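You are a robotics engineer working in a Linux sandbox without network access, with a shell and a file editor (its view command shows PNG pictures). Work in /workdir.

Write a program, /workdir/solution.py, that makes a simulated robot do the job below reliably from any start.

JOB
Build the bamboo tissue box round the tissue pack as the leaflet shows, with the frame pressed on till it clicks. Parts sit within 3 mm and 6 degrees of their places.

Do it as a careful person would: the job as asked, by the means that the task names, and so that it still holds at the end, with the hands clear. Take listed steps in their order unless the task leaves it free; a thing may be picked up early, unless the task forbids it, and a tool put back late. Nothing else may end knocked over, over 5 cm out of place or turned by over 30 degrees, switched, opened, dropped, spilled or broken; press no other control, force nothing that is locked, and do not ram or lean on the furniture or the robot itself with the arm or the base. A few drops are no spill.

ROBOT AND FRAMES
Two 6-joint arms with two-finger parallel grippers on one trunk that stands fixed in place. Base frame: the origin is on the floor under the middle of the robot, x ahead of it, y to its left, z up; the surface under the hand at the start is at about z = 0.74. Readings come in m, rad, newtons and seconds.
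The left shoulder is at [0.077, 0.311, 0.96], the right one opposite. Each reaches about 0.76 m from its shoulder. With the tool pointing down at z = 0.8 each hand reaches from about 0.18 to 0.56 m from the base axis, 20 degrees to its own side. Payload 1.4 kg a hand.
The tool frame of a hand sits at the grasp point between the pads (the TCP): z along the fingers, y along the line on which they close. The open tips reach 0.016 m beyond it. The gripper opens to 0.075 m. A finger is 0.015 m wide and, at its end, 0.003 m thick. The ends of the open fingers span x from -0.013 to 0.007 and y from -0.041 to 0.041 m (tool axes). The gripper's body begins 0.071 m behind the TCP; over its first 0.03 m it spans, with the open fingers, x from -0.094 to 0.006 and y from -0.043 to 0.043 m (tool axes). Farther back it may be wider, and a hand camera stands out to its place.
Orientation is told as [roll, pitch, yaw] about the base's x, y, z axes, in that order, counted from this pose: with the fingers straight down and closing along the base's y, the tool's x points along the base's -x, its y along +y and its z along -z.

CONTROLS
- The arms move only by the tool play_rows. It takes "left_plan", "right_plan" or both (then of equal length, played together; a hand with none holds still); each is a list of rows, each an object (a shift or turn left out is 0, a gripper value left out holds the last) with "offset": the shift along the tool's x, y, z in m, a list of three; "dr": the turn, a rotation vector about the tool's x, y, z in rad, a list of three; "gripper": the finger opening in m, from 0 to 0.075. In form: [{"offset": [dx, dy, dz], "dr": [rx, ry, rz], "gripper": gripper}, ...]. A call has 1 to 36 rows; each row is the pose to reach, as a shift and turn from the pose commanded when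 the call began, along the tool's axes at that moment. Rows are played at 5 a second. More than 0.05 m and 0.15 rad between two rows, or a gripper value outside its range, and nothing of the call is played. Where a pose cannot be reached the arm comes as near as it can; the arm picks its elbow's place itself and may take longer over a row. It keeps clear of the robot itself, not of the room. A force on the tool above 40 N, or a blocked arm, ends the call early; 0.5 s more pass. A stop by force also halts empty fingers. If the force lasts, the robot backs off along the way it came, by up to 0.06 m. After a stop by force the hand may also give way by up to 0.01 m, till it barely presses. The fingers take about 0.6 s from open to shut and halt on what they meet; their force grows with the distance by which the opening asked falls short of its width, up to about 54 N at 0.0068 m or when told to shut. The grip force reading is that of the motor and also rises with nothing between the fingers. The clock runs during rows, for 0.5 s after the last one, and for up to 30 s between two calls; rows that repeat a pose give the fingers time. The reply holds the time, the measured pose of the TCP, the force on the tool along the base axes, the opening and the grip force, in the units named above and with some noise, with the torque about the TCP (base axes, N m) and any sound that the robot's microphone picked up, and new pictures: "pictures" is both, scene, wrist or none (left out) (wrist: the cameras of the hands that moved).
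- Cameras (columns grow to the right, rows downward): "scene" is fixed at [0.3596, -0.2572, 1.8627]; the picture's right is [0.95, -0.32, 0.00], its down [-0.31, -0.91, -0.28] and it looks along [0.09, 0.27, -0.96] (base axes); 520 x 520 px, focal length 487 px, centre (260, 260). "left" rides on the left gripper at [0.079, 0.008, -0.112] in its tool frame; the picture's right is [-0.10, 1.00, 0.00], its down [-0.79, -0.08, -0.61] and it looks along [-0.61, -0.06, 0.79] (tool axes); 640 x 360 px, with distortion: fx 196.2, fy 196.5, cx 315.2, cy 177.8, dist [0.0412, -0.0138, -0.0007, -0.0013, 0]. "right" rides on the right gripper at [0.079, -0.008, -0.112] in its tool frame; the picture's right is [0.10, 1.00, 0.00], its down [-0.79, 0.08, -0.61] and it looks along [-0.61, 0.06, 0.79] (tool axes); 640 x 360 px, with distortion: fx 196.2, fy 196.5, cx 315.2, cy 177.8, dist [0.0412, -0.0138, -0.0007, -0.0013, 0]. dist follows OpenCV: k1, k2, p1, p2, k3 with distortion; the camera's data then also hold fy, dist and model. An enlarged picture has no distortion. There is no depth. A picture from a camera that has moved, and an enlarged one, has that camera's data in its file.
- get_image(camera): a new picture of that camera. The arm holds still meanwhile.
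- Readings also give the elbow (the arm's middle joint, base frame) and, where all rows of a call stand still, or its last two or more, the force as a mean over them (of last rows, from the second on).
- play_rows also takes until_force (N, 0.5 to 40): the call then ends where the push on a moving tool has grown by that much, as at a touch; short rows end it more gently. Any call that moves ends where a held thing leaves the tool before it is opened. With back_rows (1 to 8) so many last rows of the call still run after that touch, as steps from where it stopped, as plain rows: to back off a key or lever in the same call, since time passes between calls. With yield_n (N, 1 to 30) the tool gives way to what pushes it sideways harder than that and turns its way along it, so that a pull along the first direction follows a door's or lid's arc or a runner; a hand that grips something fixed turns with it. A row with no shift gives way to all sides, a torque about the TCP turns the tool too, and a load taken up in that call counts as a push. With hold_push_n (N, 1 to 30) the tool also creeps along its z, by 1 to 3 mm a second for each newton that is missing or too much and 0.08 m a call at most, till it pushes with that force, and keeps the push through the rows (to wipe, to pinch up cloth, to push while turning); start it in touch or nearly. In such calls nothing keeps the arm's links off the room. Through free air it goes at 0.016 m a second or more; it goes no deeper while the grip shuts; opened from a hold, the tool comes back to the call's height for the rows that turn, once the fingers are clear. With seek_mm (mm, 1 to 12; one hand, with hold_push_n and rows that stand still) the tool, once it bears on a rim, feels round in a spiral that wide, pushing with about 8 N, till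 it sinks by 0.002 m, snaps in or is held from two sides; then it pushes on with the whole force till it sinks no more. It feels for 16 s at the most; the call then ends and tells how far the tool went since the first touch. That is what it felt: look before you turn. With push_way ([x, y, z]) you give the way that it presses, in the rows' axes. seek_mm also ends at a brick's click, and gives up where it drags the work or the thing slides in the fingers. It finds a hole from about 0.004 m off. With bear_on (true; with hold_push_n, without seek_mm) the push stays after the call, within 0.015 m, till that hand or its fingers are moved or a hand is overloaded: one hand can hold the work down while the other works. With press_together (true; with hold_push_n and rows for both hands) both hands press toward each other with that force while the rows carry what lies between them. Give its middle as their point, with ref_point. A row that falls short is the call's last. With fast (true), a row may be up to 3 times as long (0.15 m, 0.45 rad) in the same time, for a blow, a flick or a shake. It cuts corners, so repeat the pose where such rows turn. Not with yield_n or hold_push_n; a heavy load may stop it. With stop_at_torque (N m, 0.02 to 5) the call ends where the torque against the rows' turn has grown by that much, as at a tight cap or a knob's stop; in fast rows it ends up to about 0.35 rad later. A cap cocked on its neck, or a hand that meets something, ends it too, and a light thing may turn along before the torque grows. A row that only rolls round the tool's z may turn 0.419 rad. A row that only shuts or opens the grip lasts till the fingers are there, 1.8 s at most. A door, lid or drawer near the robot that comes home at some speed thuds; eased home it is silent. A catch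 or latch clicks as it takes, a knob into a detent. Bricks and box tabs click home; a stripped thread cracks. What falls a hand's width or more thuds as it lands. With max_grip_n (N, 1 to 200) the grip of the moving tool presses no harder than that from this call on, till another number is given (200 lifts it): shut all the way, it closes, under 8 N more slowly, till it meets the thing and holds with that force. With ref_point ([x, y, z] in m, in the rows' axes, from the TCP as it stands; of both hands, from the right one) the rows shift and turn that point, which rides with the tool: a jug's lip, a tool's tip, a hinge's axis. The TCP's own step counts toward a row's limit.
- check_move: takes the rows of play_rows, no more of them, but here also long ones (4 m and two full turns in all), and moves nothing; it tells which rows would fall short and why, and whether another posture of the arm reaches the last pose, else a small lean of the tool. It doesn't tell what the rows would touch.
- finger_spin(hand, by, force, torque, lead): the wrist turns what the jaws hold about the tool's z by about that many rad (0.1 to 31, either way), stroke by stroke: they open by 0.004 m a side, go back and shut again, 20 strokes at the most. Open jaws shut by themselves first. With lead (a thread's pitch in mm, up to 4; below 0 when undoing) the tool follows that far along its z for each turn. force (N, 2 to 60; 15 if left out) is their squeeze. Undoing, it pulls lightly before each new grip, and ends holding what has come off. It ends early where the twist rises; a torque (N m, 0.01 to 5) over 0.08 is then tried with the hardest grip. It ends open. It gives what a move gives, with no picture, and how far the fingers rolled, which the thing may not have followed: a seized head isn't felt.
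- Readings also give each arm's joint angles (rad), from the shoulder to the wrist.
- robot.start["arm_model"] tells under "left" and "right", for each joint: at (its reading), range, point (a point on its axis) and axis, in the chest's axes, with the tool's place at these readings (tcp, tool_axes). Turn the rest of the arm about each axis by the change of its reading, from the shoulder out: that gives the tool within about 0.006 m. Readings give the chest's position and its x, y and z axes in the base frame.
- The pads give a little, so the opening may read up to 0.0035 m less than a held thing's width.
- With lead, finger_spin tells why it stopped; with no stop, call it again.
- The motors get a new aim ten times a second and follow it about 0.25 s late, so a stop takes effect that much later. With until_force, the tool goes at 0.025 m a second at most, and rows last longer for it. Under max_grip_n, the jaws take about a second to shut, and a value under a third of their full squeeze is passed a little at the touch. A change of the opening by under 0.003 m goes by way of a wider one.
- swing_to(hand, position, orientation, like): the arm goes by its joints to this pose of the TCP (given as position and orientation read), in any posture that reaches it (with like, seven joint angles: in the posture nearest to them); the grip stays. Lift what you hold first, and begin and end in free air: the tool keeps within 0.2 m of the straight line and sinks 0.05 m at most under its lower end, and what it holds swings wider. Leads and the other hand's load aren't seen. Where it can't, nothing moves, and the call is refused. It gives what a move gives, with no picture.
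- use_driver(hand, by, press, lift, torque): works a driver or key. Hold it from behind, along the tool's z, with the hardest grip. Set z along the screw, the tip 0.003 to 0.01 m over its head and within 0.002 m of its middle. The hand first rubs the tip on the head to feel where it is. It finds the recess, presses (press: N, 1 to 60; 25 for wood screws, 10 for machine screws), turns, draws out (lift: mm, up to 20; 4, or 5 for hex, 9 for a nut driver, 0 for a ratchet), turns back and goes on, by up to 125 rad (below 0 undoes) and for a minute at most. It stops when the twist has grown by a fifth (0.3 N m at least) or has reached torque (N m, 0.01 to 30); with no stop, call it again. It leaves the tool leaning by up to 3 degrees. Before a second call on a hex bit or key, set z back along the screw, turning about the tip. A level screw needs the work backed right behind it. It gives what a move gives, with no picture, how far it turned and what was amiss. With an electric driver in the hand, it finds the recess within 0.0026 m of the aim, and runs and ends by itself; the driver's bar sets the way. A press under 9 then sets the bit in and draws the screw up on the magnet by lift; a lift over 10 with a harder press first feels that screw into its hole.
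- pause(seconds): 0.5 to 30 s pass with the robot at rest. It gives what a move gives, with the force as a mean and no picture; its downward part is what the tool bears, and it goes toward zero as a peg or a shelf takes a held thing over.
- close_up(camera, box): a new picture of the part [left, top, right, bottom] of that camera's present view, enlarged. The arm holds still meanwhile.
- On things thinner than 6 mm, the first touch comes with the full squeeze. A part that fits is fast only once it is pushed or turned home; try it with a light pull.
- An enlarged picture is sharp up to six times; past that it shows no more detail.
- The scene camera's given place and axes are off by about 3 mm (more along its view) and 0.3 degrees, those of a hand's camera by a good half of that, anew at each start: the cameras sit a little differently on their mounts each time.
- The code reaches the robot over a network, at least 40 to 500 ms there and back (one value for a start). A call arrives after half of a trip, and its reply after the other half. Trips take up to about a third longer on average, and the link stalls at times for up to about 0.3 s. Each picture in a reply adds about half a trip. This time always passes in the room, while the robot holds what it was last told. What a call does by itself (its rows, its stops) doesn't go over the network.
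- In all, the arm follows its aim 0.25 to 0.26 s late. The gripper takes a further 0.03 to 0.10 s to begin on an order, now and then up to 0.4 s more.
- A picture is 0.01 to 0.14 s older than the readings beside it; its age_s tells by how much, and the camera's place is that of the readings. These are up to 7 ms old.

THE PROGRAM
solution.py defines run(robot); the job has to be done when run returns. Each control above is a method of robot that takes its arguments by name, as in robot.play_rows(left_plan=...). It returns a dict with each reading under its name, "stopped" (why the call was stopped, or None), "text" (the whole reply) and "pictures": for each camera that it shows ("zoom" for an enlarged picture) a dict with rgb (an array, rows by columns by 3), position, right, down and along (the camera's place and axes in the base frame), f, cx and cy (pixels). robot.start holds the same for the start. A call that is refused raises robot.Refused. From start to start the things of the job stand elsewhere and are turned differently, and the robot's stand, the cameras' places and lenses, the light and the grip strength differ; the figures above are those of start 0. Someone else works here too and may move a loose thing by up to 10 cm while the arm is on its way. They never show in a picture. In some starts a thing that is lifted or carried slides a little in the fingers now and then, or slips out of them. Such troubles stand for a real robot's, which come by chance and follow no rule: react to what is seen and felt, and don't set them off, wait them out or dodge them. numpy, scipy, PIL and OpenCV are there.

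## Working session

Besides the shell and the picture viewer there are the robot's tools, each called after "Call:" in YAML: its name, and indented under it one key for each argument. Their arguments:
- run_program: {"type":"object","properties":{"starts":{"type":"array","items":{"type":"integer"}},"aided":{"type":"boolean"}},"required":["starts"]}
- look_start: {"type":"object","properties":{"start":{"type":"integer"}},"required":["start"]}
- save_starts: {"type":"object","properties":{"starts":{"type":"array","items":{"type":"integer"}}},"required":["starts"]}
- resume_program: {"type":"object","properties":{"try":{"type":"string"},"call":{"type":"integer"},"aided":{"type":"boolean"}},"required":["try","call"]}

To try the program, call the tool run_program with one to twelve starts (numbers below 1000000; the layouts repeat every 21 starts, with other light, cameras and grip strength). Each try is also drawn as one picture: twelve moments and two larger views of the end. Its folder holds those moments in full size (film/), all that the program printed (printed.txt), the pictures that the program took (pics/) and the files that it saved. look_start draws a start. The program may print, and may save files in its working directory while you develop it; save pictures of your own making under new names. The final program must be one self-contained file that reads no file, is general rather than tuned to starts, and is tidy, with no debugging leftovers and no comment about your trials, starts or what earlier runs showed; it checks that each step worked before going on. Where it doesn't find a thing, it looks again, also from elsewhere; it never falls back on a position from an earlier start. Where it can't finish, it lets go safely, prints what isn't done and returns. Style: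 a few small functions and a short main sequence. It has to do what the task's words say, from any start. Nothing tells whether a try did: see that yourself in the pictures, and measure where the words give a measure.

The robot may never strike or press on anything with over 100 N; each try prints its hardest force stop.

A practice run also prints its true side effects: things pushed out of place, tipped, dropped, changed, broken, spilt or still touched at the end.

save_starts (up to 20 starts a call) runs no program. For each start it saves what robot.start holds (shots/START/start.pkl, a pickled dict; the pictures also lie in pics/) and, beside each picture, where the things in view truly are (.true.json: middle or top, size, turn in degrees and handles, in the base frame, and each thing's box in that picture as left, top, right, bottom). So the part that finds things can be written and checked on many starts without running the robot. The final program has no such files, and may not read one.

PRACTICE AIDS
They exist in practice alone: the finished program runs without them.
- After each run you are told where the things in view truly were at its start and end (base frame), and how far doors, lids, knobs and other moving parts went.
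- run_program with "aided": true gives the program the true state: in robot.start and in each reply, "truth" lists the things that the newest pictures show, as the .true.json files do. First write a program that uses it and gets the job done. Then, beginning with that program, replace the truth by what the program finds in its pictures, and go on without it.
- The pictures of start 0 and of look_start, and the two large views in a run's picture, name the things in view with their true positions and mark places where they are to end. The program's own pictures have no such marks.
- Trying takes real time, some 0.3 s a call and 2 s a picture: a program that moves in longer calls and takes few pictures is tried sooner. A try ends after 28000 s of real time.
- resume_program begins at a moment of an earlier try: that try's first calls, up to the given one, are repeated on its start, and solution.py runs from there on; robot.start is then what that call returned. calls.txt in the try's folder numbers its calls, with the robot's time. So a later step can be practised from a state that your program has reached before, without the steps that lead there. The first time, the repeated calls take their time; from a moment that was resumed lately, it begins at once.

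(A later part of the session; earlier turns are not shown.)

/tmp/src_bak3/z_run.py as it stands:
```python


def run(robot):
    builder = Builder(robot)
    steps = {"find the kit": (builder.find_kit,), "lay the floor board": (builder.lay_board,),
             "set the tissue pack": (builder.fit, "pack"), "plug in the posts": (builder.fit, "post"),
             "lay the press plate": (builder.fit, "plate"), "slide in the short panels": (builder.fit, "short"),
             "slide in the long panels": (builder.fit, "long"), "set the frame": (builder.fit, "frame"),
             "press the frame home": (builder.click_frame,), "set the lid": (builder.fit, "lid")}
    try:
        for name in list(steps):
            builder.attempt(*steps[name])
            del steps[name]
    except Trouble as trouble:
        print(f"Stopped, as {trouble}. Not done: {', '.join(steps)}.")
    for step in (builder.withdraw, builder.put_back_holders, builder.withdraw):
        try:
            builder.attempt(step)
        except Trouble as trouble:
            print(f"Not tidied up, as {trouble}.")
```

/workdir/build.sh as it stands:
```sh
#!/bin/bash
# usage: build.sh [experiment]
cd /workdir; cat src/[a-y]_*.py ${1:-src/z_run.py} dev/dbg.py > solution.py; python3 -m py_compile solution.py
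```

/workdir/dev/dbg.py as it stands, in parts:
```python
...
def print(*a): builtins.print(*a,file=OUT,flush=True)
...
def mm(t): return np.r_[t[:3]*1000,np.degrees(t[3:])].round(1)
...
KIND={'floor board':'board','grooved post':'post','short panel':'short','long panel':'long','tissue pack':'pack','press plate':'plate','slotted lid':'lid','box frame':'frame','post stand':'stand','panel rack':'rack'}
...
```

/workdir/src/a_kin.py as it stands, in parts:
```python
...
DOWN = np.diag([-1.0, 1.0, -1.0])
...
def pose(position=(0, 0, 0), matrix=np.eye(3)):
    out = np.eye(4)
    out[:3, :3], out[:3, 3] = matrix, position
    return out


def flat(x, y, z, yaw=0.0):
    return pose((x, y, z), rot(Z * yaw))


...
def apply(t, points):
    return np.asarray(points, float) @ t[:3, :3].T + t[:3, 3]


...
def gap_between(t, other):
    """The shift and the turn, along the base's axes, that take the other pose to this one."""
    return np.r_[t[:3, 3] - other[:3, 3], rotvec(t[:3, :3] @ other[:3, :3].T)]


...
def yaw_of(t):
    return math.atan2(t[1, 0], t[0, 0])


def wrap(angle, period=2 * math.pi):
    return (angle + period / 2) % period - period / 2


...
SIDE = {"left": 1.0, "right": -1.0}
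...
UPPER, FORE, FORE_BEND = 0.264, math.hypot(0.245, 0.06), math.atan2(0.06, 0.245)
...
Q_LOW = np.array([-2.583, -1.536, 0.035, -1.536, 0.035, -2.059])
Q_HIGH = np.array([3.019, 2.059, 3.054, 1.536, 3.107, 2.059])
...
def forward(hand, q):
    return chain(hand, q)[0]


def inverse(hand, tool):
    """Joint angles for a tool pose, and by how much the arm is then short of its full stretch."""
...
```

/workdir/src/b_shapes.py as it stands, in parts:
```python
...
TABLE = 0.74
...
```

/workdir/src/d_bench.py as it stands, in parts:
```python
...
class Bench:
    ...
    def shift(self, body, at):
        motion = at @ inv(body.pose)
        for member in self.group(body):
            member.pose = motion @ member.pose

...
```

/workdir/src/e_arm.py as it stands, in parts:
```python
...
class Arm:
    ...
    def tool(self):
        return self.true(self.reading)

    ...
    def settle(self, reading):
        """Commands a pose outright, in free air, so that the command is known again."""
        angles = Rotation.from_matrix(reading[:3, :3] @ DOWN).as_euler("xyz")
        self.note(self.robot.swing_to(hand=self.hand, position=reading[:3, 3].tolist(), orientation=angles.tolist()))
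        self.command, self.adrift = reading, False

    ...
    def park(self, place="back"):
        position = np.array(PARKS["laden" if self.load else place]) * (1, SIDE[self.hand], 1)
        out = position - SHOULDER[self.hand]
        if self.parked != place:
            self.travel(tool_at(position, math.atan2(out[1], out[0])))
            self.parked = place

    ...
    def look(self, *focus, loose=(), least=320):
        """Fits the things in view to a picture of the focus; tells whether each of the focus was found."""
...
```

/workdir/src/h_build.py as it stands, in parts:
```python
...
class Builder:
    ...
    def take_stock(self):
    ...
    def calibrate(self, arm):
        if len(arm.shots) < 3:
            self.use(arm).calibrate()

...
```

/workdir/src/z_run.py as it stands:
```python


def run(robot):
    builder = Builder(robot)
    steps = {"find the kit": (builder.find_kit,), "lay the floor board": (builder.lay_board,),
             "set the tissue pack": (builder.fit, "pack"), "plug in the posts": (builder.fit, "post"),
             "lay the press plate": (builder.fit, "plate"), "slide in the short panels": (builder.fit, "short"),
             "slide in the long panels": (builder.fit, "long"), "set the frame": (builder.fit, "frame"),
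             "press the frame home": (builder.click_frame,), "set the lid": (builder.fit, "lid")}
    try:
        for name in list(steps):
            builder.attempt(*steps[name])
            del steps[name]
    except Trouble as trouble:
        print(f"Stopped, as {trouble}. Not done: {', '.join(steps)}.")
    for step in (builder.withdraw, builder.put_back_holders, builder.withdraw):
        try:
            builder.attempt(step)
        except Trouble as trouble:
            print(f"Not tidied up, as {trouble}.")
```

```bash
cd /workdir && python3 - <<'E'
import pickle,numpy as np
np.set_printoptions(precision=3,suppress=True)
exec(open('src/a_kin.py').read())
def rp(p,o): return pose(p, Rotation.from_euler("xyz", o).as_matrix() @ DOWN)
R=rp([0.6549, 0.333, 0.7489],[-0.016, -0.443, 0.08]); print(inverse('left',R))
print(inverse('left',rp([0.630, 0.335, 0.754],[0, -0.55, 0.06])))
print(inverse('left',rp([0.7042, 0.3363, 0.8106],[-0.035, -0.813, 0.091])))
for n in (57,58,59,60,61,62,63,64,65):
    d=pickle.load(open(f'runs/019_start49/look{n:03d}.pkl','rb'))
    print(n,[(k,p[:3,3],h) for k,p,h,b in d['bodies'] if k=='plate'])
E
grep -n "look0[0-9][0-9] l" runs/019_start49/out.txt | cut -c1-130 | head -40; grep TRUTH runs/019_start49/out.txt | tail -1
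```

```text
(array([-0.059,  1.415,  0.461,  0.823,  1.564,  0.019]), 0.003134506022936301)
(array([-0.061,  1.079,  1.152,  0.361,  1.57 , -0.001]), 0.05274122558786376)
(array([-0.061,  1.121,  0.96 ,  0.247,  1.558,  0.021]), 0.03305761753549147)
57 [('plate', array([0.723, 0.334, 0.743]), False)]
58 [('plate', array([0.717, 0.333, 0.738]), False)]
59 [('plate', array([0.641, 0.333, 0.739]), False)]
60 [('plate', array([0.658, 0.338, 0.746]), False)]
61 [('plate', array([0.647, 0.335, 0.737]), False)]
62 [('plate', array([0.565, 0.334, 0.736]), False)]
63 [('plate', array([0.635, 0.334, 0.743]), False)]
64 [('plate', array([0.628, 0.333, 0.735]), False)]
65 [('plate', array([0.549, 0.333, 0.74 ]), False)]
19:  look001 l tool [ 0.1 -0.8 -0.1  0.6 -6.  -1. ] | stand 0.95/55 [ 0.4 -0.3  0.  -0.  -0.  -0.2]
22:  look002 l tool [-6.5 -5.7 -7.  -0.2  0.2  0.1] | board 0.96/106 [ 0.3  0.3  0.   0.   0.  -0.1]
24:  look003 l tool [-2.6  0.6  3.7 -0.1  0.2 -0.2] | stand 0.95/59 [ 0.1  0.3  0.  -0.  -0.   0.4]
26:  look004 l tool [ 0.4 -1.6  0.9 -0.1 -0.5  0.2] | board 0.87/92 [-0.4  0.1 -0.   0.  -0.   0.1]
28:  look005 l tool [-1.8  1.1 -2.3  0.1  0.1 -0.1] | stand 0.72/70 [-0.8 -0.2  0.   0.  -0.   0.3]
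44:  look011 l tool [-0.2  1.5 -1.6  0.1 -0.1  0.1] | board 0.98/186 [ 0.4 -0.6  0.  -0.   0.  -0.1]
46:  look012 l tool [-0.2  0.8  0.4 -0.  -0.   0.2] | board 0.96/190 [-0.2 -0.2 -0.   0.   0.   0. ]
53:  look013 l tool [-1.   0.7  0.4  0.   0.1  0. ] | board 0.96/169 [-0.4 -0.2 -0.2  0.1 -0.1 -0.2] || inhand true [-3.9 -2.7 22.
56:  look014 l tool [ 0.2 -0.5  0.4 -0.1 -0.1 -0.1] | board 0.96/169 [-0.3 -0.2 -0.2  0.1 -0.  -0.2] || inhand true [-4.1 -4.1 21.
60:  look015 l tool [ 0.  -0.1 -0.1  0.   0.1 -0. ] | board 0.96/189 [ 0.1  0.2  0.  -0.   0.   0. ]
109:  look025 l tool [ 0.3 -1.  -0.4 -0.1  0.  -0.2] | stand 0.97/62 [-0.1  0.2  0.  -0.   0.   0.3]
111:  look026 l tool [-0.  -0.2  0.2 -0.1 -0.  -0. ] | post 0.91/48 [-0.1  0.2  0.  -0.   0.   0.2]
119:  look027 l tool [-0.3  0.2 -0.6  0.1  0.1 -0. ] | post 0.88/37 [ 0.3  0.3 -0.1  0.2 -0.3  0. ] || inhand true [ 3.4 -4.  27.8
122:  look028 l tool [-0.1  0.2  1.  -0.3 -0.2  0. ] | board 0.95/132 [ 0.1 -0.2  0.   0.  -0.  -0.1] | post 0.93/39 [ 0.4 -0.1 -0
125:  look029 l tool [ 0.   0.1  0.2 -0.2 -0.   0. ] | board 0.97/127 [-0.  -0.1  0.   0.   0.  -0.1] | post 0.89/39 [ 0.4 -0.1 -0
134:  look030 l tool [-0.2  0.4 -0.2 -0.2 -0.1  0. ] | board 0.88/150 [ 0.1 -0.3  0.   0.   0.   0. ] | post 0.91/49 [ 0.1 -0.4 -0
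140:  look031 l tool [-0.6  1.1 -0.8  0.3  0.1 -0. ] | stand 0.98/100 [ 0.2 -0.1  0.   0.   0.  -0.1]
142:  look032 l tool [-0.4 -0.5  0.4  0.   0.1 -0.2] | post 0.93/41 [-0.4 -0.6 -0.  -0.2  0.  -0. ]
150:  look033 l tool [ 0.1  0.1 -0.3 -0.  -0.1  0.1] | post 0.93/33 [ 0.1 -0.4 -0.1 -0.3 -0.1  0.1] || inhand true [-2.5  3.4 27.8
153:  look034 l tool [ 0.7  0.   0.9  0.1 -0.3  0.1] | board 0.94/113 [-0.6 -0.1  0.  -0.   0.  -0.6] | post 0.84/39 [-0.4 -0.2 -0
156:  look035 l tool [-0.1  0.2  0.1  0.  -0.2 -0. ] | board 0.94/112 [ 0.  -0.1 -0.   0.  -0.   0. ] | post 0.84/37 [ 0.3 -0.6  0
165:  look036 l tool [ 0.1  0.1 -1.  -0.1  0.2  0. ] | board 0.90/128 [-0.1 -0.   0.   0.   0.  -0.2] | post 0.75/52 [ 1.  -0.1  1
171:  look037 l tool [-1.6  0.3 -0.5  0.   0.1  0. ] | stand 0.98/84 [-0.  -0.6  0.   0.   0.   0. ]
173:  look038 l tool [0.4 0.4 0.5 0.  0.1 0.1] | post 0.92/41 [-0.1 -0.1 -0.  -0.1 -0.1 -0.1]
181:  look039 l tool [-0.1  0.4 -0.4 -0.1 -0.   0. ] | post 0.94/33 [ 0.6 -0.5 -0.  -0.1 -0.5 -0. ] || inhand true [-2.7  4.  27.1
184:  look040 l tool [ 1.2 -0.6  2.4  0.5  0.1  0.1] | board 0.86/132 [-0.9  0.4 -0.   0.   0.  -0.1] | post 0.88/41 [ 0.9 -0.3 -0
187:  look041 l tool [-0.1  0.3  0.4  0.4 -0.1  0. ] | board 0.83/127 [ 0.  -0.2  0.  -0.  -0.  -0.2] | post 0.88/38 [ 0.9  0.2  0
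207:  look042 l tool [-0.2 -0.6 -0.   0.2  0.  -0. ] | board 0.85/135 [ 0.2  0.4  0.  -0.   0.  -0. ] | post 0.85/35 [ 0.7 -0.3 -0
222:  look043 l tool [-0.2 -0.3 -0.2 -0.1  0.1 -0.1] | board 0.85/146 [ 0.1  0.3  0.  -0.   0.   0.2] | post 0.85/54 [-0.8  1.8  4
225:  look044 l tool [ 0.1 -0.3 -0.4 -0.1  0.  -0. ] | board 0.86/145 [-0.1  0.3  0.   0.  -0.   0.1] | post 0.83/46 [-0.4  1.5  3
240:  look045 l tool [-0.3  0.5  0.6 -0.5 -0.2 -0.1] | post 0.94/31 [ 0.1 -2.  -3.   0.4 -0.4  0.2]
242:  look046 l tool [ 0.2  0.7 -0.1 -0.2 -0.1  0.1] | post 0.96/49 [-0.1 -0.3 -0.  -0.2  0.  -0.1]
250:  look047 l tool [-0.1 -0.  -0.4  0.  -0.1  0. ] | post 0.90/38 [-0.5 -0.9  0.2 -0.3 -0.1 -0. ] || inhand true [ 3.5  4.2 28.7
253:  look048 l tool [-0.2 -0.5  0.  -0.   0.1 -0.1] | board 0.95/105 [ 0.   0.6  0.  -0.  -0.   0.5] | post 0.92/38 [-0.4 -0.8  0
256:  look049 l tool [-0.2  0.4  0.2  0.  -0.1 -0. ] | board 0.93/100 [-0.  -0.3  0.   0.  -0.  -0.2] | post 0.91/38 [-0.4 -0.8  0
265:  look050 l tool [ 0.3 -0.2 -0.4 -0.   0.   0. ] | board 0.86/129 [ 0.  -0.3  0.   0.   0.   0.1] | post 0.96/50 [-0.2 -0.  -0
271:  look051 l tool [-2.   0.8 -1.5 -0.2  0.2 -0.2] | stand 0.97/70 [ 1.   0.   0.  -0.   0.  -0.1]
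273:  look052 l tool [-0.1 -0.2  0.  -0.1  0.1  0.1] | post 0.92/49 [-0.3 -0.3 -0.  -0.2  0.  -0.2]
281:  look053 l tool [ 0.2  0.1 -0.2 -0.1  0.1  0. ] | post 0.94/37 [-0.4 -0.  -0.4 -0.6  0.2  0.1] || inhand true [-0.9  2.7 28.9
284:  look054 l tool [ 1.  -0.7  1.3  0.4  0.2 -0. ] | board 0.83/115 [-0.8  0.5  0.  -0.   0.  -0.3] | post 0.89/42 [-0.3 -0.2 -0
TRUTH board[307   1 751]y-1350t0 post[296 -79 792]y-1350t0 post[386  11 792]y-450t0 post[317  80 792]y450t0 post[227 -10 792]y1350t0 short[262 -44 793]y1350t0 short[352  46 793]y1350t0 long[341 -34 793]y-1350t0 long[272  35 793]y450t0 pack[307   2 781]y450t0 plate[308   2 811]y450t0 lid[755  88 747]y-570t0 frame[307   1 837]y450t0
```

```bash
cd /workdir && wc -l dev/cal*.py dev/t_arm.py && cat dev/cal6.py && cat dev/t_arm.py | head -60; ls runs | cut -c1-3 | uniq -c
```

```text
   37 dev/cal1.py
   35 dev/cal2.py
   18 dev/cal3.py
   29 dev/cal4.py
    6 dev/cal5.py
   29 dev/cal6.py
    7 dev/t_arm.py
  161 total
exec(open('dev/cal2.py').read().split('W=np.r_')[0])
from scipy.optimize import least_squares
W=np.r_[[1/.0007]*3,[1/.003]*3]
def tq2(h,q,cx):
    T,P,A=chain(h,q)
    com=[(P[1]+P[2])/2,(P[2]+P[3])/2,(P[3]+P[4])/2,P[4],apply(T,(-.044+cx,0,-.09))];m=[1.2,1.0,.45,.35,.75];first=[1,2,3,4,5]
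    return np.array([sum(np.cross(c-P[j],-Z*9.8*mm)@A[j] for c,mm,f in zip(com,m,first) if f>=j) for j in range(6)])
SG=dict(off=[.04]*6,base=[.02]*3,tool=[.002]*3,toolr=[.003]*3,toolR=[.02]*3,flex=[0,.003,.003,.02,.02,.02],sign=[0,0,0,.01,.01,.01],baser=[.01]*3,step=[.005]*6,roll=[.01]*4)
def model(h,d,p):
    q,tq,step=d; z=np.zeros(6)
    dq=p['off']+p.get('flex',z)*tq+p.get('sign',z)*np.tanh(tq/.03)+p.get('step',z)*step
    if 'roll' in p: dq=dq+np.r_[0,0,0,p['roll'].reshape(2,2)@[np.sin(q[5]),np.cos(q[5])],0]
    b=pose((.06,.3*SIDE[h],.96))
    return b@pose(p.get('base',z[:3]),rot(p.get('baser',z[:3])))@inv(b)@forward(h,q+dq)@pose(p.get('tool',z[:3]),rot(p.get('toolr',z[:3])+p.get('toolR',z[:3])))
b0=['off','base','tool']
for sets,cx in ((b0+['toolr'],0),(b0+['toolR'],0),(b0+['toolr','roll'],0),(b0+['toolr','flex'],.015),(b0+['toolr','flex','sign'],.015),(b0+['toolr','flex','sign'],.005),(b0+['toolR','flex','baser'],.015),(b0+['toolR','flex','step'],.015)):
    out=[];par=[]
    for st,h in itertools.product(res,SIDE):
        R=[x for x in res[st] if x['h']==h]; q=np.array([inverse(h,x['T'])[0] for x in R]); step=np.sign(np.diff(q,axis=0,prepend=q[:1]))
        k=[i for i,x in enumerate(R) if x['sup'][1]>250]; D={i:(q[i],tq2(h,q[i],cx),step[i]) for i in k}
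        cuts=np.cumsum([0]+[len(SG[s]) for s in sets])
        def P_(x): return {s:x[a:b]*SG[s] for s,a,b in zip(sets,cuts,cuts[1:])}
        def r(x):
            p=P_(x);o=[]
            for i in k: M=model(h,D[i],p); o.append(W*np.r_[R[i]['true'][:3,3]-M[:3,3],rotvec(R[i]['true']@inv(M))])
            return np.r_[np.ravel(o),x]
        s=least_squares(r,np.zeros(cuts[-1]),max_nfev=5); n=6*len(k); Hh=np.einsum('ij,ji->i',s.jac,np.linalg.pinv(s.jac))[:n]
        e=(s.fun[:n]/(1-Hh)).reshape(-1,6)/W*np.r_[[1000]*3,[57.3]*3]; out.append(np.sqrt((e**2).mean(0))); par.append(np.concatenate(list(P_(s.x).values()))*1000)
    print(sets,cx,np.mean(out,0).round(2));print(np.round(par).astype(int))
exec(open('dev/lib.py').read())
class R: start=pickle.load(open('shots/0/start.pkl','rb'))
a=Arm(R,None,'left'); a.set_errors(np.random.default_rng(0).normal(size=18)*ERROR_SPREAD)
q=np.array([.3,.5,1.2,.9,1.4,.7]); T,J=a.model(q); print(a.joints(T)); e=a.errors.copy(); Jn=[]
for k in range(18): a.set_errors(e+np.eye(18)[k]*1e-5); Jn.append(gap_between(a.model(q)[0],T)/1e-5)
print(abs(np.array(Jn).T-J).max()); print(len(BLADE),len(HOUSING), R.start['pictures']['left'].keys())
t=time.time(); [a.room(T) for _ in range(1000)]; print(time.time()-t)
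      1 002
      1 003
      1 004
      3 005
      3 006
      1 007
      3 008
      3 009
      3 010
      1 011
      3 012
      2 013
      1 014
      5 015
     12 017
      6 018
     12 019
      1 020
      1 021
```

```bash
cd /workdir && cat > dev/e13.py <<'E'

from scipy.optimize import brentq
def run(robot):
    b=Builder(robot); b.take_stock()
    truth=robot.start["truth"]
    for body in [x for x in b.bench.bodies if not x.base and x.kind!='rack']:
        t=[t for t in truth if KIND.get(t['name'])==body.kind]
        if t:
            yaw=yaw_of(body.pose); yt=math.radians(t[0]['yaw']); d=wrap(yt-yaw,math.pi/2)
            print(body.kind,body.pose[:2,3]*1000,np.array(t[0]['centre'])*1000,round(math.degrees(d),1))
            b.bench.shift(body,flat(*t[0]['centre'][:2],TABLE,yaw))
    fixed={x:x.pose.copy() for x in b.bench.bodies}
    data={}
    for arm in b.arms:
        b.calibrate(arm)
        print('errors',arm.hand,arm.errors*1000)
        s=SIDE[arm.hand]
        for bend,pitch,roll,head in [(be,p,r,h) for be in (1.7,1.2,0.8,0.5,0.25) for p,r,h in ((0.15,0,.3),(0.45,0,.5),(0.7,1.4,.3),(0.7,-1.4,.5))]:
            def qq(q2): return np.array([head,q2,bend+FORE_BEND,math.pi-pitch-q2-bend-FORE_BEND,math.pi/2,roll*s])
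            try: q=qq(brentq(lambda q2: forward(arm.hand,qq(q2))[2,3]-0.895,0.0,1.7))
            except ValueError: continue
            if (q>Q_HIGH-.03).any() or (q<Q_LOW+.03).any(): continue
            R=forward(arm.hand,q)
            if R[0,3]>0.8: continue
            try: arm.settle(R)
            except robot.Refused as e: print('refused',e); continue
            arm.parked=None
            cam=arm.tool@arm.mount
            def off(x):
                v=apply(inv(cam),x.pose[:3,3]); return norm(v[:2]*(0.6,1))/max(v[2],.01)
            thing=min([x for x in b.bench.bodies if not x.base],key=off)
            for x,p in fixed.items(): x.pose=p.copy()
            ok=arm.look(thing,least=640)
            print('  q',inverse(arm.hand,arm.reading)[0],ok,'res',mm(arm.residue),'true-read',mm(gap_between(arm.tool,arm.reading)))
        print('errors',arm.hand,arm.errors*1000)
        data[arm.hand]=arm.shots
        for x,p in fixed.items(): x.pose=p.copy()
        arm.park()
    pickle.dump(data,open('shots.pkl','wb'))
E
./build.sh dev/e13.py
```

```text
(no output)
```

Call:
run_program:
  starts: [49,28,7,48]
  aided: true

```text
start 49: the program ran to its end; ended at 295 s after 172 calls; force stops 0; side effects: none; picture: runs/022_start49/film.png
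truly, at the start (base frame, m): floor board middle [0.396, 0.004, 0.751], turned -155.0 degrees; grooved post middle [0.444, 0.332, 0.794], turned -75.0 degrees; grooved post middle [0.458, 0.279, 0.794], turned 15.0 degrees; grooved post middle [0.473, 0.226, 0.794], turned 15.0 degrees; grooved post middle [0.487, 0.173, 0.794], turned 105.0 degrees; short panel middle [0.457, -0.237, 0.783], turned -70.0 degrees; short panel middle [0.496, -0.222, 0.783], turned -70.0 degrees; long panel middle [0.536, -0.208, 0.783], turned -70.0 degrees; long panel middle [0.575, -0.193, 0.783], turned -70.0 degrees; tissue pack middle [0.604, -0.031, 0.765], turned 96.0 degrees; press plate middle [0.72, 0.333, 0.745], turned -80.0 degrees; slotted lid middle [0.755, 0.088, 0.747], turned -57.0 degrees; box frame middle [0.753, -0.174, 0.746], turned 88.0 degrees; post stand middle [0.466, 0.252, 0.749], turned -75.0 degrees
truly, at the end (base frame, m): floor board middle [0.396, 0.004, 0.751], turned -155.0 degrees; grooved post middle [0.444, 0.332, 0.794], turned -75.0 degrees; grooved post middle [0.458, 0.279, 0.794], turned 15.0 degrees; grooved post middle [0.473, 0.226, 0.794], turned 15.0 degrees; grooved post middle [0.487, 0.173, 0.794], turned 105.0 degrees; short panel middle [0.457, -0.237, 0.783], turned -70.0 degrees; short panel middle [0.496, -0.222, 0.783], turned -70.0 degrees; long panel middle [0.536, -0.208, 0.783], turned -70.0 degrees; long panel middle [0.575, -0.193, 0.783], turned -70.0 degrees; tissue pack middle [0.604, -0.031, 0.765], turned 96.0 degrees; press plate middle [0.72, 0.333, 0.745], turned -80.0 degrees; slotted lid middle [0.755, 0.088, 0.747], turned -57.0 degrees; box frame middle [0.753, -0.174, 0.746], turned 88.0 degrees

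start 28: the program ran to its end; ended at 288 s after 172 calls; force stops 0; side effects: none; picture: runs/022_start28/film.png
truly, at the start (base frame, m): floor board middle [0.396, 0.004, 0.751], turned -155.0 degrees; grooved post middle [0.444, 0.332, 0.794], turned -75.0 degrees; grooved post middle [0.458, 0.279, 0.794], turned 15.0 degrees; grooved post middle [0.473, 0.226, 0.794], turned 15.0 degrees; grooved post middle [0.487, 0.173, 0.794], turned 105.0 degrees; short panel middle [0.457, -0.237, 0.783], turned -70.0 degrees; short panel middle [0.496, -0.222, 0.783], turned -70.0 degrees; long panel middle [0.536, -0.208, 0.783], turned -70.0 degrees; long panel middle [0.575, -0.193, 0.783], turned -70.0 degrees; tissue pack middle [0.604, -0.031, 0.765], turned 96.0 degrees; press plate middle [0.72, 0.333, 0.745], turned -80.0 degrees; slotted lid middle [0.755, 0.088, 0.747], turned -57.0 degrees; box frame middle [0.753, -0.174, 0.746], turned 88.0 degrees; post stand middle [0.466, 0.252, 0.749], turned -75.0 degrees
truly, at the end (base frame, m): floor board middle [0.396, 0.004, 0.751], turned -155.0 degrees; grooved post middle [0.444, 0.332, 0.794], turned -75.0 degrees; grooved post middle [0.458, 0.279, 0.794], turned 15.0 degrees; grooved post middle [0.473, 0.226, 0.794], turned 15.0 degrees; grooved post middle [0.487, 0.173, 0.794], turned 105.0 degrees; short panel middle [0.457, -0.237, 0.783], turned -70.0 degrees; short panel middle [0.496, -0.222, 0.783], turned -70.0 degrees; long panel middle [0.536, -0.208, 0.783], turned -70.0 degrees; long panel middle [0.575, -0.193, 0.783], turned -70.0 degrees; tissue pack middle [0.604, -0.031, 0.765], turned 96.0 degrees; press plate middle [0.72, 0.333, 0.745], turned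 -80.0 degrees; slotted lid middle [0.755, 0.088, 0.747], turned -57.0 degrees; box frame middle [0.753, -0.174, 0.746], turned 88.0 degrees

start 7: the program ran to its end; ended at 299 s after 183 calls; force stops 0; side effects: none; picture: runs/022_start7/film.png
truly, at the start (base frame, m): floor board middle [0.396, 0.004, 0.751], turned -155.0 degrees; grooved post middle [0.444, 0.332, 0.794], turned -75.0 degrees; grooved post middle [0.458, 0.279, 0.794], turned 15.0 degrees; grooved post middle [0.473, 0.226, 0.794], turned 15.0 degrees; grooved post middle [0.487, 0.173, 0.794], turned 105.0 degrees; short panel middle [0.457, -0.237, 0.783], turned -70.0 degrees; short panel middle [0.496, -0.222, 0.783], turned -70.0 degrees; long panel middle [0.536, -0.208, 0.783], turned -70.0 degrees; long panel middle [0.575, -0.193, 0.783], turned -70.0 degrees; tissue pack middle [0.604, -0.031, 0.765], turned 96.0 degrees; press plate middle [0.72, 0.333, 0.745], turned -80.0 degrees; slotted lid middle [0.755, 0.088, 0.747], turned -57.0 degrees; box frame middle [0.753, -0.174, 0.746], turned 88.0 degrees; post stand middle [0.466, 0.252, 0.749], turned -75.0 degrees; panel rack middle [0.516, -0.215, 0.75], turned -70.0 degrees
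truly, at the end (base frame, m): floor board middle [0.396, 0.004, 0.751], turned -155.0 degrees; grooved post middle [0.444, 0.332, 0.794], turned -75.0 degrees; grooved post middle [0.458, 0.279, 0.794], turned 15.0 degrees; grooved post middle [0.473, 0.226, 0.794], turned 15.0 degrees; grooved post middle [0.487, 0.173, 0.794], turned 105.0 degrees; short panel middle [0.457, -0.237, 0.783], turned -70.0 degrees; short panel middle [0.496, -0.222, 0.783], turned -70.0 degrees; long panel middle [0.536, -0.208, 0.783], turned -70.0 degrees; long panel middle [0.575, -0.193, 0.783], turned -70.0 degrees; tissue pack middle [0.604, -0.031, 0.765], turned 96.0 degrees; press plate middle [0.72, 0.333, 0.745], turned -80.0 degrees; slotted lid middle [0.755, 0.088, 0.747], turned -57.0 degrees; box frame middle [0.753, -0.174, 0.746], turned 88.0 degrees

start 48: the program ran to its end; ended at 306 s after 170 calls; force stops 0; side effects: none; picture: runs/022_start48/film.png
truly, at the start (base frame, m): floor board middle [0.368, -0.034, 0.751], turned -152.0 degrees; grooved post middle [0.444, 0.27, 0.794], turned -103.0 degrees; grooved post middle [0.431, 0.217, 0.794], turned -13.0 degrees; grooved post middle [0.419, 0.163, 0.794], turned -13.0 degrees; grooved post middle [0.406, 0.11, 0.794], turned 77.0 degrees; short panel middle [0.412, -0.275, 0.783], turned -76.0 degrees; short panel middle [0.453, -0.265, 0.783], turned -76.0 degrees; long panel middle [0.493, -0.255, 0.783], turned -76.0 degrees; long panel middle [0.534, -0.245, 0.783], turned -76.0 degrees; tissue pack middle [0.645, 0.097, 0.765], turned 43.0 degrees; press plate middle [0.604, 0.245, 0.745], turned -12.0 degrees; slotted lid middle [0.623, -0.041, 0.747], turned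 -22.0 degrees; box frame middle [0.423, -0.499, 0.746], turned -74.0 degrees; panel rack middle [0.473, -0.26, 0.75], turned -76.0 degrees; post stand middle [0.425, 0.19, 0.749], turned -103.0 degrees
truly, at the end (base frame, m): floor board middle [0.368, -0.034, 0.751], turned -152.0 degrees; grooved post middle [0.444, 0.27, 0.794], turned -103.0 degrees; grooved post middle [0.431, 0.217, 0.794], turned -13.0 degrees; grooved post middle [0.419, 0.163, 0.794], turned -13.0 degrees; grooved post middle [0.406, 0.11, 0.794], turned 77.0 degrees; short panel middle [0.412, -0.275, 0.783], turned -76.0 degrees; short panel middle [0.453, -0.265, 0.783], turned -76.0 degrees; long panel middle [0.493, -0.255, 0.783], turned -76.0 degrees; long panel middle [0.534, -0.245, 0.783], turned -76.0 degrees; tissue pack middle [0.645, 0.097, 0.765], turned 43.0 degrees; press plate middle [0.604, 0.245, 0.745], turned -12.0 degrees; slotted lid middle [0.623, -0.041, 0.747], turned -22.0 degrees; box frame middle [0.423, -0.499, 0.746], turned -74.0 degrees
```

```bash
cd /workdir && grep -E "^errors|^  q|Trace|Error|refused" runs/022_start49/out.txt | cut -c1-220
```

```text
errors left [  7.22   1.63 -17.12 -75.5   10.56 -12.18 -23.22   1.49  -4.07   1.12 -11.12  -0.02  -0.74  -0.34  -0.15  -2.61  -2.57   0.73]
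  q [ 0.3   0.2   1.93  0.86  1.57 -0.  ] True res [-0.6  0.4  0.4 -0.   0.1 -0.2] true-read [-0.1 -5.6  4.1 -0.7 -5.9 -1.2]
  q [ 0.5   0.22  1.94  0.53  1.57 -0.  ] True res [-0.5  0.8  0.3  0.   0.1  0. ] true-read [-3.5 -9.2 10.9 -1.6 -5.7 -0.8]
  q [0.3  0.37 1.94 0.13 1.57 1.4 ] True res [ 0.1  1.   0.3 -0.   0.2  0.2] true-read [-6.1 -3.  18.5 -0.4 -5.6 -0.2]
  q [ 0.5   0.37  1.94  0.12  1.57 -1.39] True res [0.2 1.5 0.3 0.1 0.1 0.1] true-read [-7.7 -6.3 19.6 -1.5 -5.7 -0.5]
  q [ 0.3   0.55  1.44  1.    1.58 -0.  ] True res [-0.   1.3 -0.4  0.1  0.1 -0. ] true-read [-0.3 -4.   4.3 -0.5 -5.8 -1. ]
  q [0.5  0.57 1.44 0.68 1.57 0.  ] True res [-0.9 -0.  -1.   0.1  0.  -0.1] true-read [-4.5 -9.3 10.1 -1.5 -5.7 -0.8]
  q [0.3  0.69 1.44 0.32 1.57 1.4 ] False res [-0.9 -0.  -1.   0.1  0.  -0.1] true-read [-7.6 -4.  17.8 -0.3 -5.8 -0.5]
  q [ 0.5   0.69  1.44  0.31  1.57 -1.39] True res [-0.2  0.2  0.1  0.2  0.2  0.1] true-read [-8.7 -7.5 19.7 -1.4 -5.5 -0.5]
  q [ 0.3   0.8   1.03  1.16  1.57 -0.  ] True res [-0.6  0.7 -0.9  0.1  0.  -0. ] true-read [-1.6 -4.5  3.6 -0.5 -5.8 -1. ]
  q [ 0.5   0.81  1.05  0.83  1.57 -0.  ] True res [-0.9  0.9 -1.4  0.   0.  -0.1] true-read [-5.3 -8.1  9.4 -1.5 -5.7 -0.8]
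  q [0.3  0.92 1.04 0.48 1.57 1.4 ] True res [-0.4  1.1 -1.5  0.   0.1  0.2] true-read [-8.5 -2.  16.4 -0.2 -5.7 -0.2]
  q [ 0.5   0.92  1.04  0.49  1.57 -1.4 ] True res [ 0.   0.8 -0.6 -0.1  0.1  0.1] true-read [-9.4 -6.3 18.3 -1.7 -5.6 -0.5]
  q [ 0.3   0.96  0.74  1.29  1.57 -0.  ] True res [-1.7  0.2 -1.6  0.2  0.1 -0.1] true-read [-4.1 -4.2  2.2 -0.5 -5.8 -1.2]
  q [0.5  0.97 0.76 0.96 1.57 0.  ] True res [-1.7  0.4 -1.6  0.1  0.  -0.2] true-read [-7.6 -7.7  8.4 -1.4 -5.7 -0.9]
  q [0.3  1.08 0.72 0.64 1.57 1.4 ] True res [-1.4  1.1 -1.3  0.1  0.1 -0. ] true-read [-11.2  -1.3  15.5  -0.   -5.6  -0.4]
  q [ 0.5   1.08  0.74  0.62  1.57 -1.4 ] True res [-0.2  1.  -0.4 -0.1  0.3  0. ] true-read [-11.3  -5.2  17.7  -1.6  -5.4  -0.6]
  q [ 0.3   1.09  0.49  1.41  1.57 -0.  ] True res [-3.8  2.  -1.8  0.1 -0.2 -0. ] true-read [-9.  -1.3  1.  -0.5 -6.1 -1. ]
  q [ 0.5   1.1   0.51  1.08  1.57 -0.  ] True res [-5.2  2.7 -2.9  0.   0.1 -0.1] true-read [-14.6  -3.4   6.3  -1.4  -5.7  -0.8]
  q [0.3  1.19 0.52 0.72 1.57 1.4 ] True res [-5.6  2.8 -2.4  0.1  0.3 -0. ] true-read [-19.8   2.1  13.3  -0.   -5.5  -0.3]
  q [ 0.5   1.19  0.52  0.73  1.57 -1.4 ] True res [-3.5  3.3 -1.4 -0.   0.2  0.1] true-read [-18.7  -0.7  15.7  -1.5  -5.5  -0.5]
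errors left [  0.62  18.09 -66.37 -41.17   9.9  -18.87 -28.08   1.81 -13.54   1.47  -8.82  -0.    -0.5   -0.06  -4.03  -1.97  -3.55   0.81]
errors right [  7.54  14.66  -6.09  -9.47  32.69 -36.18  -4.31   3.54  -1.32  -1.1  -16.82   0.02   0.56  -0.08  -0.41   0.57  -1.17  -1.39]
  q [ 0.3   0.19  1.94  0.86  1.57 -0.  ] True res [-0.3 -0.  -0.1  0.   0.1 -0.2] true-read [ 0.4 -0.4  1.  -2.1 -1.5  2. ]
  q [ 0.5   0.22  1.94  0.53  1.57 -0.  ] True res [-0.6  0.6 -0.  -0.1 -0.  -0. ] true-read [ 0.1  1.7  1.5 -2.5 -2.3  1.4]
  q [ 0.3   0.37  1.94  0.13  1.57 -1.4 ] True res [-0.5  0.5 -0.1 -0.1  0.1 -0.2] true-read [-1.2  2.6  5.6 -2.9 -1.7  0.5]
  q [0.5  0.37 1.94 0.12 1.57 1.4 ] True res [ 0.  -0.2 -0.8 -0.2  0.  -0. ] true-read [-1.6  2.3 -1.  -2.8 -2.3  0.7]
  q [0.3  0.55 1.45 0.99 1.57 0.  ] False res [ 0.  -0.2 -0.8 -0.2  0.  -0. ] true-read [ 0.1  0.2  0.4 -2.4 -1.6  2.2]
  q [0.5  0.57 1.44 0.68 1.57 0.  ] True res [-0.   0.3 -0.1 -0.1  0.   0. ] true-read [ 0.2  1.8  1.3 -2.5 -2.2  1.5]
  q [ 0.3   0.69  1.44  0.31  1.57 -1.4 ] True res [ 0.2  0.1 -0.3 -0.1  0.1 -0.2] true-read [-0.8  2.6  5.3 -2.9 -1.6  0.5]
  q [0.5  0.7  1.43 0.32 1.57 1.39] True res [-0.1  0.2 -0.4 -0.1  0.1  0.1] true-read [-2.1  3.2 -1.  -2.8 -2.2  0.8]
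  q [0.3  0.79 1.05 1.15 1.57 0.  ] True res [ 0.5 -0.7 -0.   0.   0.1 -0.1] true-read [ 0.4 -0.   1.  -2.3 -1.4  2.1]
  q [0.5  0.81 1.03 0.84 1.57 0.  ] True res [ 0.   0.9  0.1 -0.1  0.2  0.1] true-read [ 0.1  2.6  1.2 -2.6 -2.   1.6]
  q [ 0.3   0.92  1.03  0.49  1.57 -1.4 ] True res [ 0.1  0.1 -0.8 -0.   0.1 -0.2] true-read [-1.1  3.   4.5 -2.9 -1.6  0.6]
  q [0.5  0.92 1.04 0.49 1.57 1.4 ] True res [ 0.4 -0.2 -0.7 -0.1  0.1 -0.1] true-read [-1.8  2.9 -1.6 -2.7 -2.1  0.6]
  q [0.3  0.96 0.74 1.29 1.57 0.01] True res [ 0.5 -0.7 -0.3 -0.   0.1 -0.1] true-read [ 0.4  0.1  0.4 -2.3 -1.4  2.1]
  q [0.5  0.98 0.73 0.98 1.57 0.  ] True res [ 0.1  0.5 -0.1 -0.1  0.2  0.2] true-read [ 0.1  2.4  0.6 -2.6 -2.   1.6]
  q [ 0.3   1.07  0.74  0.63  1.57 -1.4 ] True res [ 0.1  0.2 -0.6 -0.1  0.1 -0.1] true-read [-1.2  3.3  4.3 -3.  -1.5  0.6]
  q [0.5  1.08 0.72 0.64 1.57 1.4 ] True res [ 0.6  0.6 -0.1 -0.1  0.3 -0.1] true-read [-1.6  4.  -1.4 -2.8 -1.9  0.6]
  q [0.3  1.09 0.5  1.4  1.58 0.  ] True res [ 0.5 -0.8 -0.   0.   0.2 -0. ] true-read [ 0.5  0.2  0.5 -2.3 -1.3  2.2]
  q [ 0.5   1.11  0.49  1.09  1.57 -0.  ] True res [ 0.7  0.5  0.3 -0.1  0.3  0.3] true-read [ 0.9  2.5  0.9 -2.6 -1.9  1.8]
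  q [ 0.3   1.22  0.46  0.77  1.57 -1.4 ] True res [ 0.3  0.1 -0.3 -0.2  0.2 -0.1] true-read [-0.8  3.3  4.5 -3.1 -1.4  0.6]
  q [0.5  1.21 0.49 0.75 1.57 1.4 ] True res [ 0.   0.5  0.1 -0.1  0.3 -0.1] true-read [-2.   4.  -1.3 -2.8 -1.9  0.6]
errors right [  6.32  16.96   0.8  -16.76  35.68 -36.84  -4.56   4.79   1.39  -0.59 -14.34   0.02   0.28  -0.24  -0.64  -0.12  -0.19  -1.31]
```

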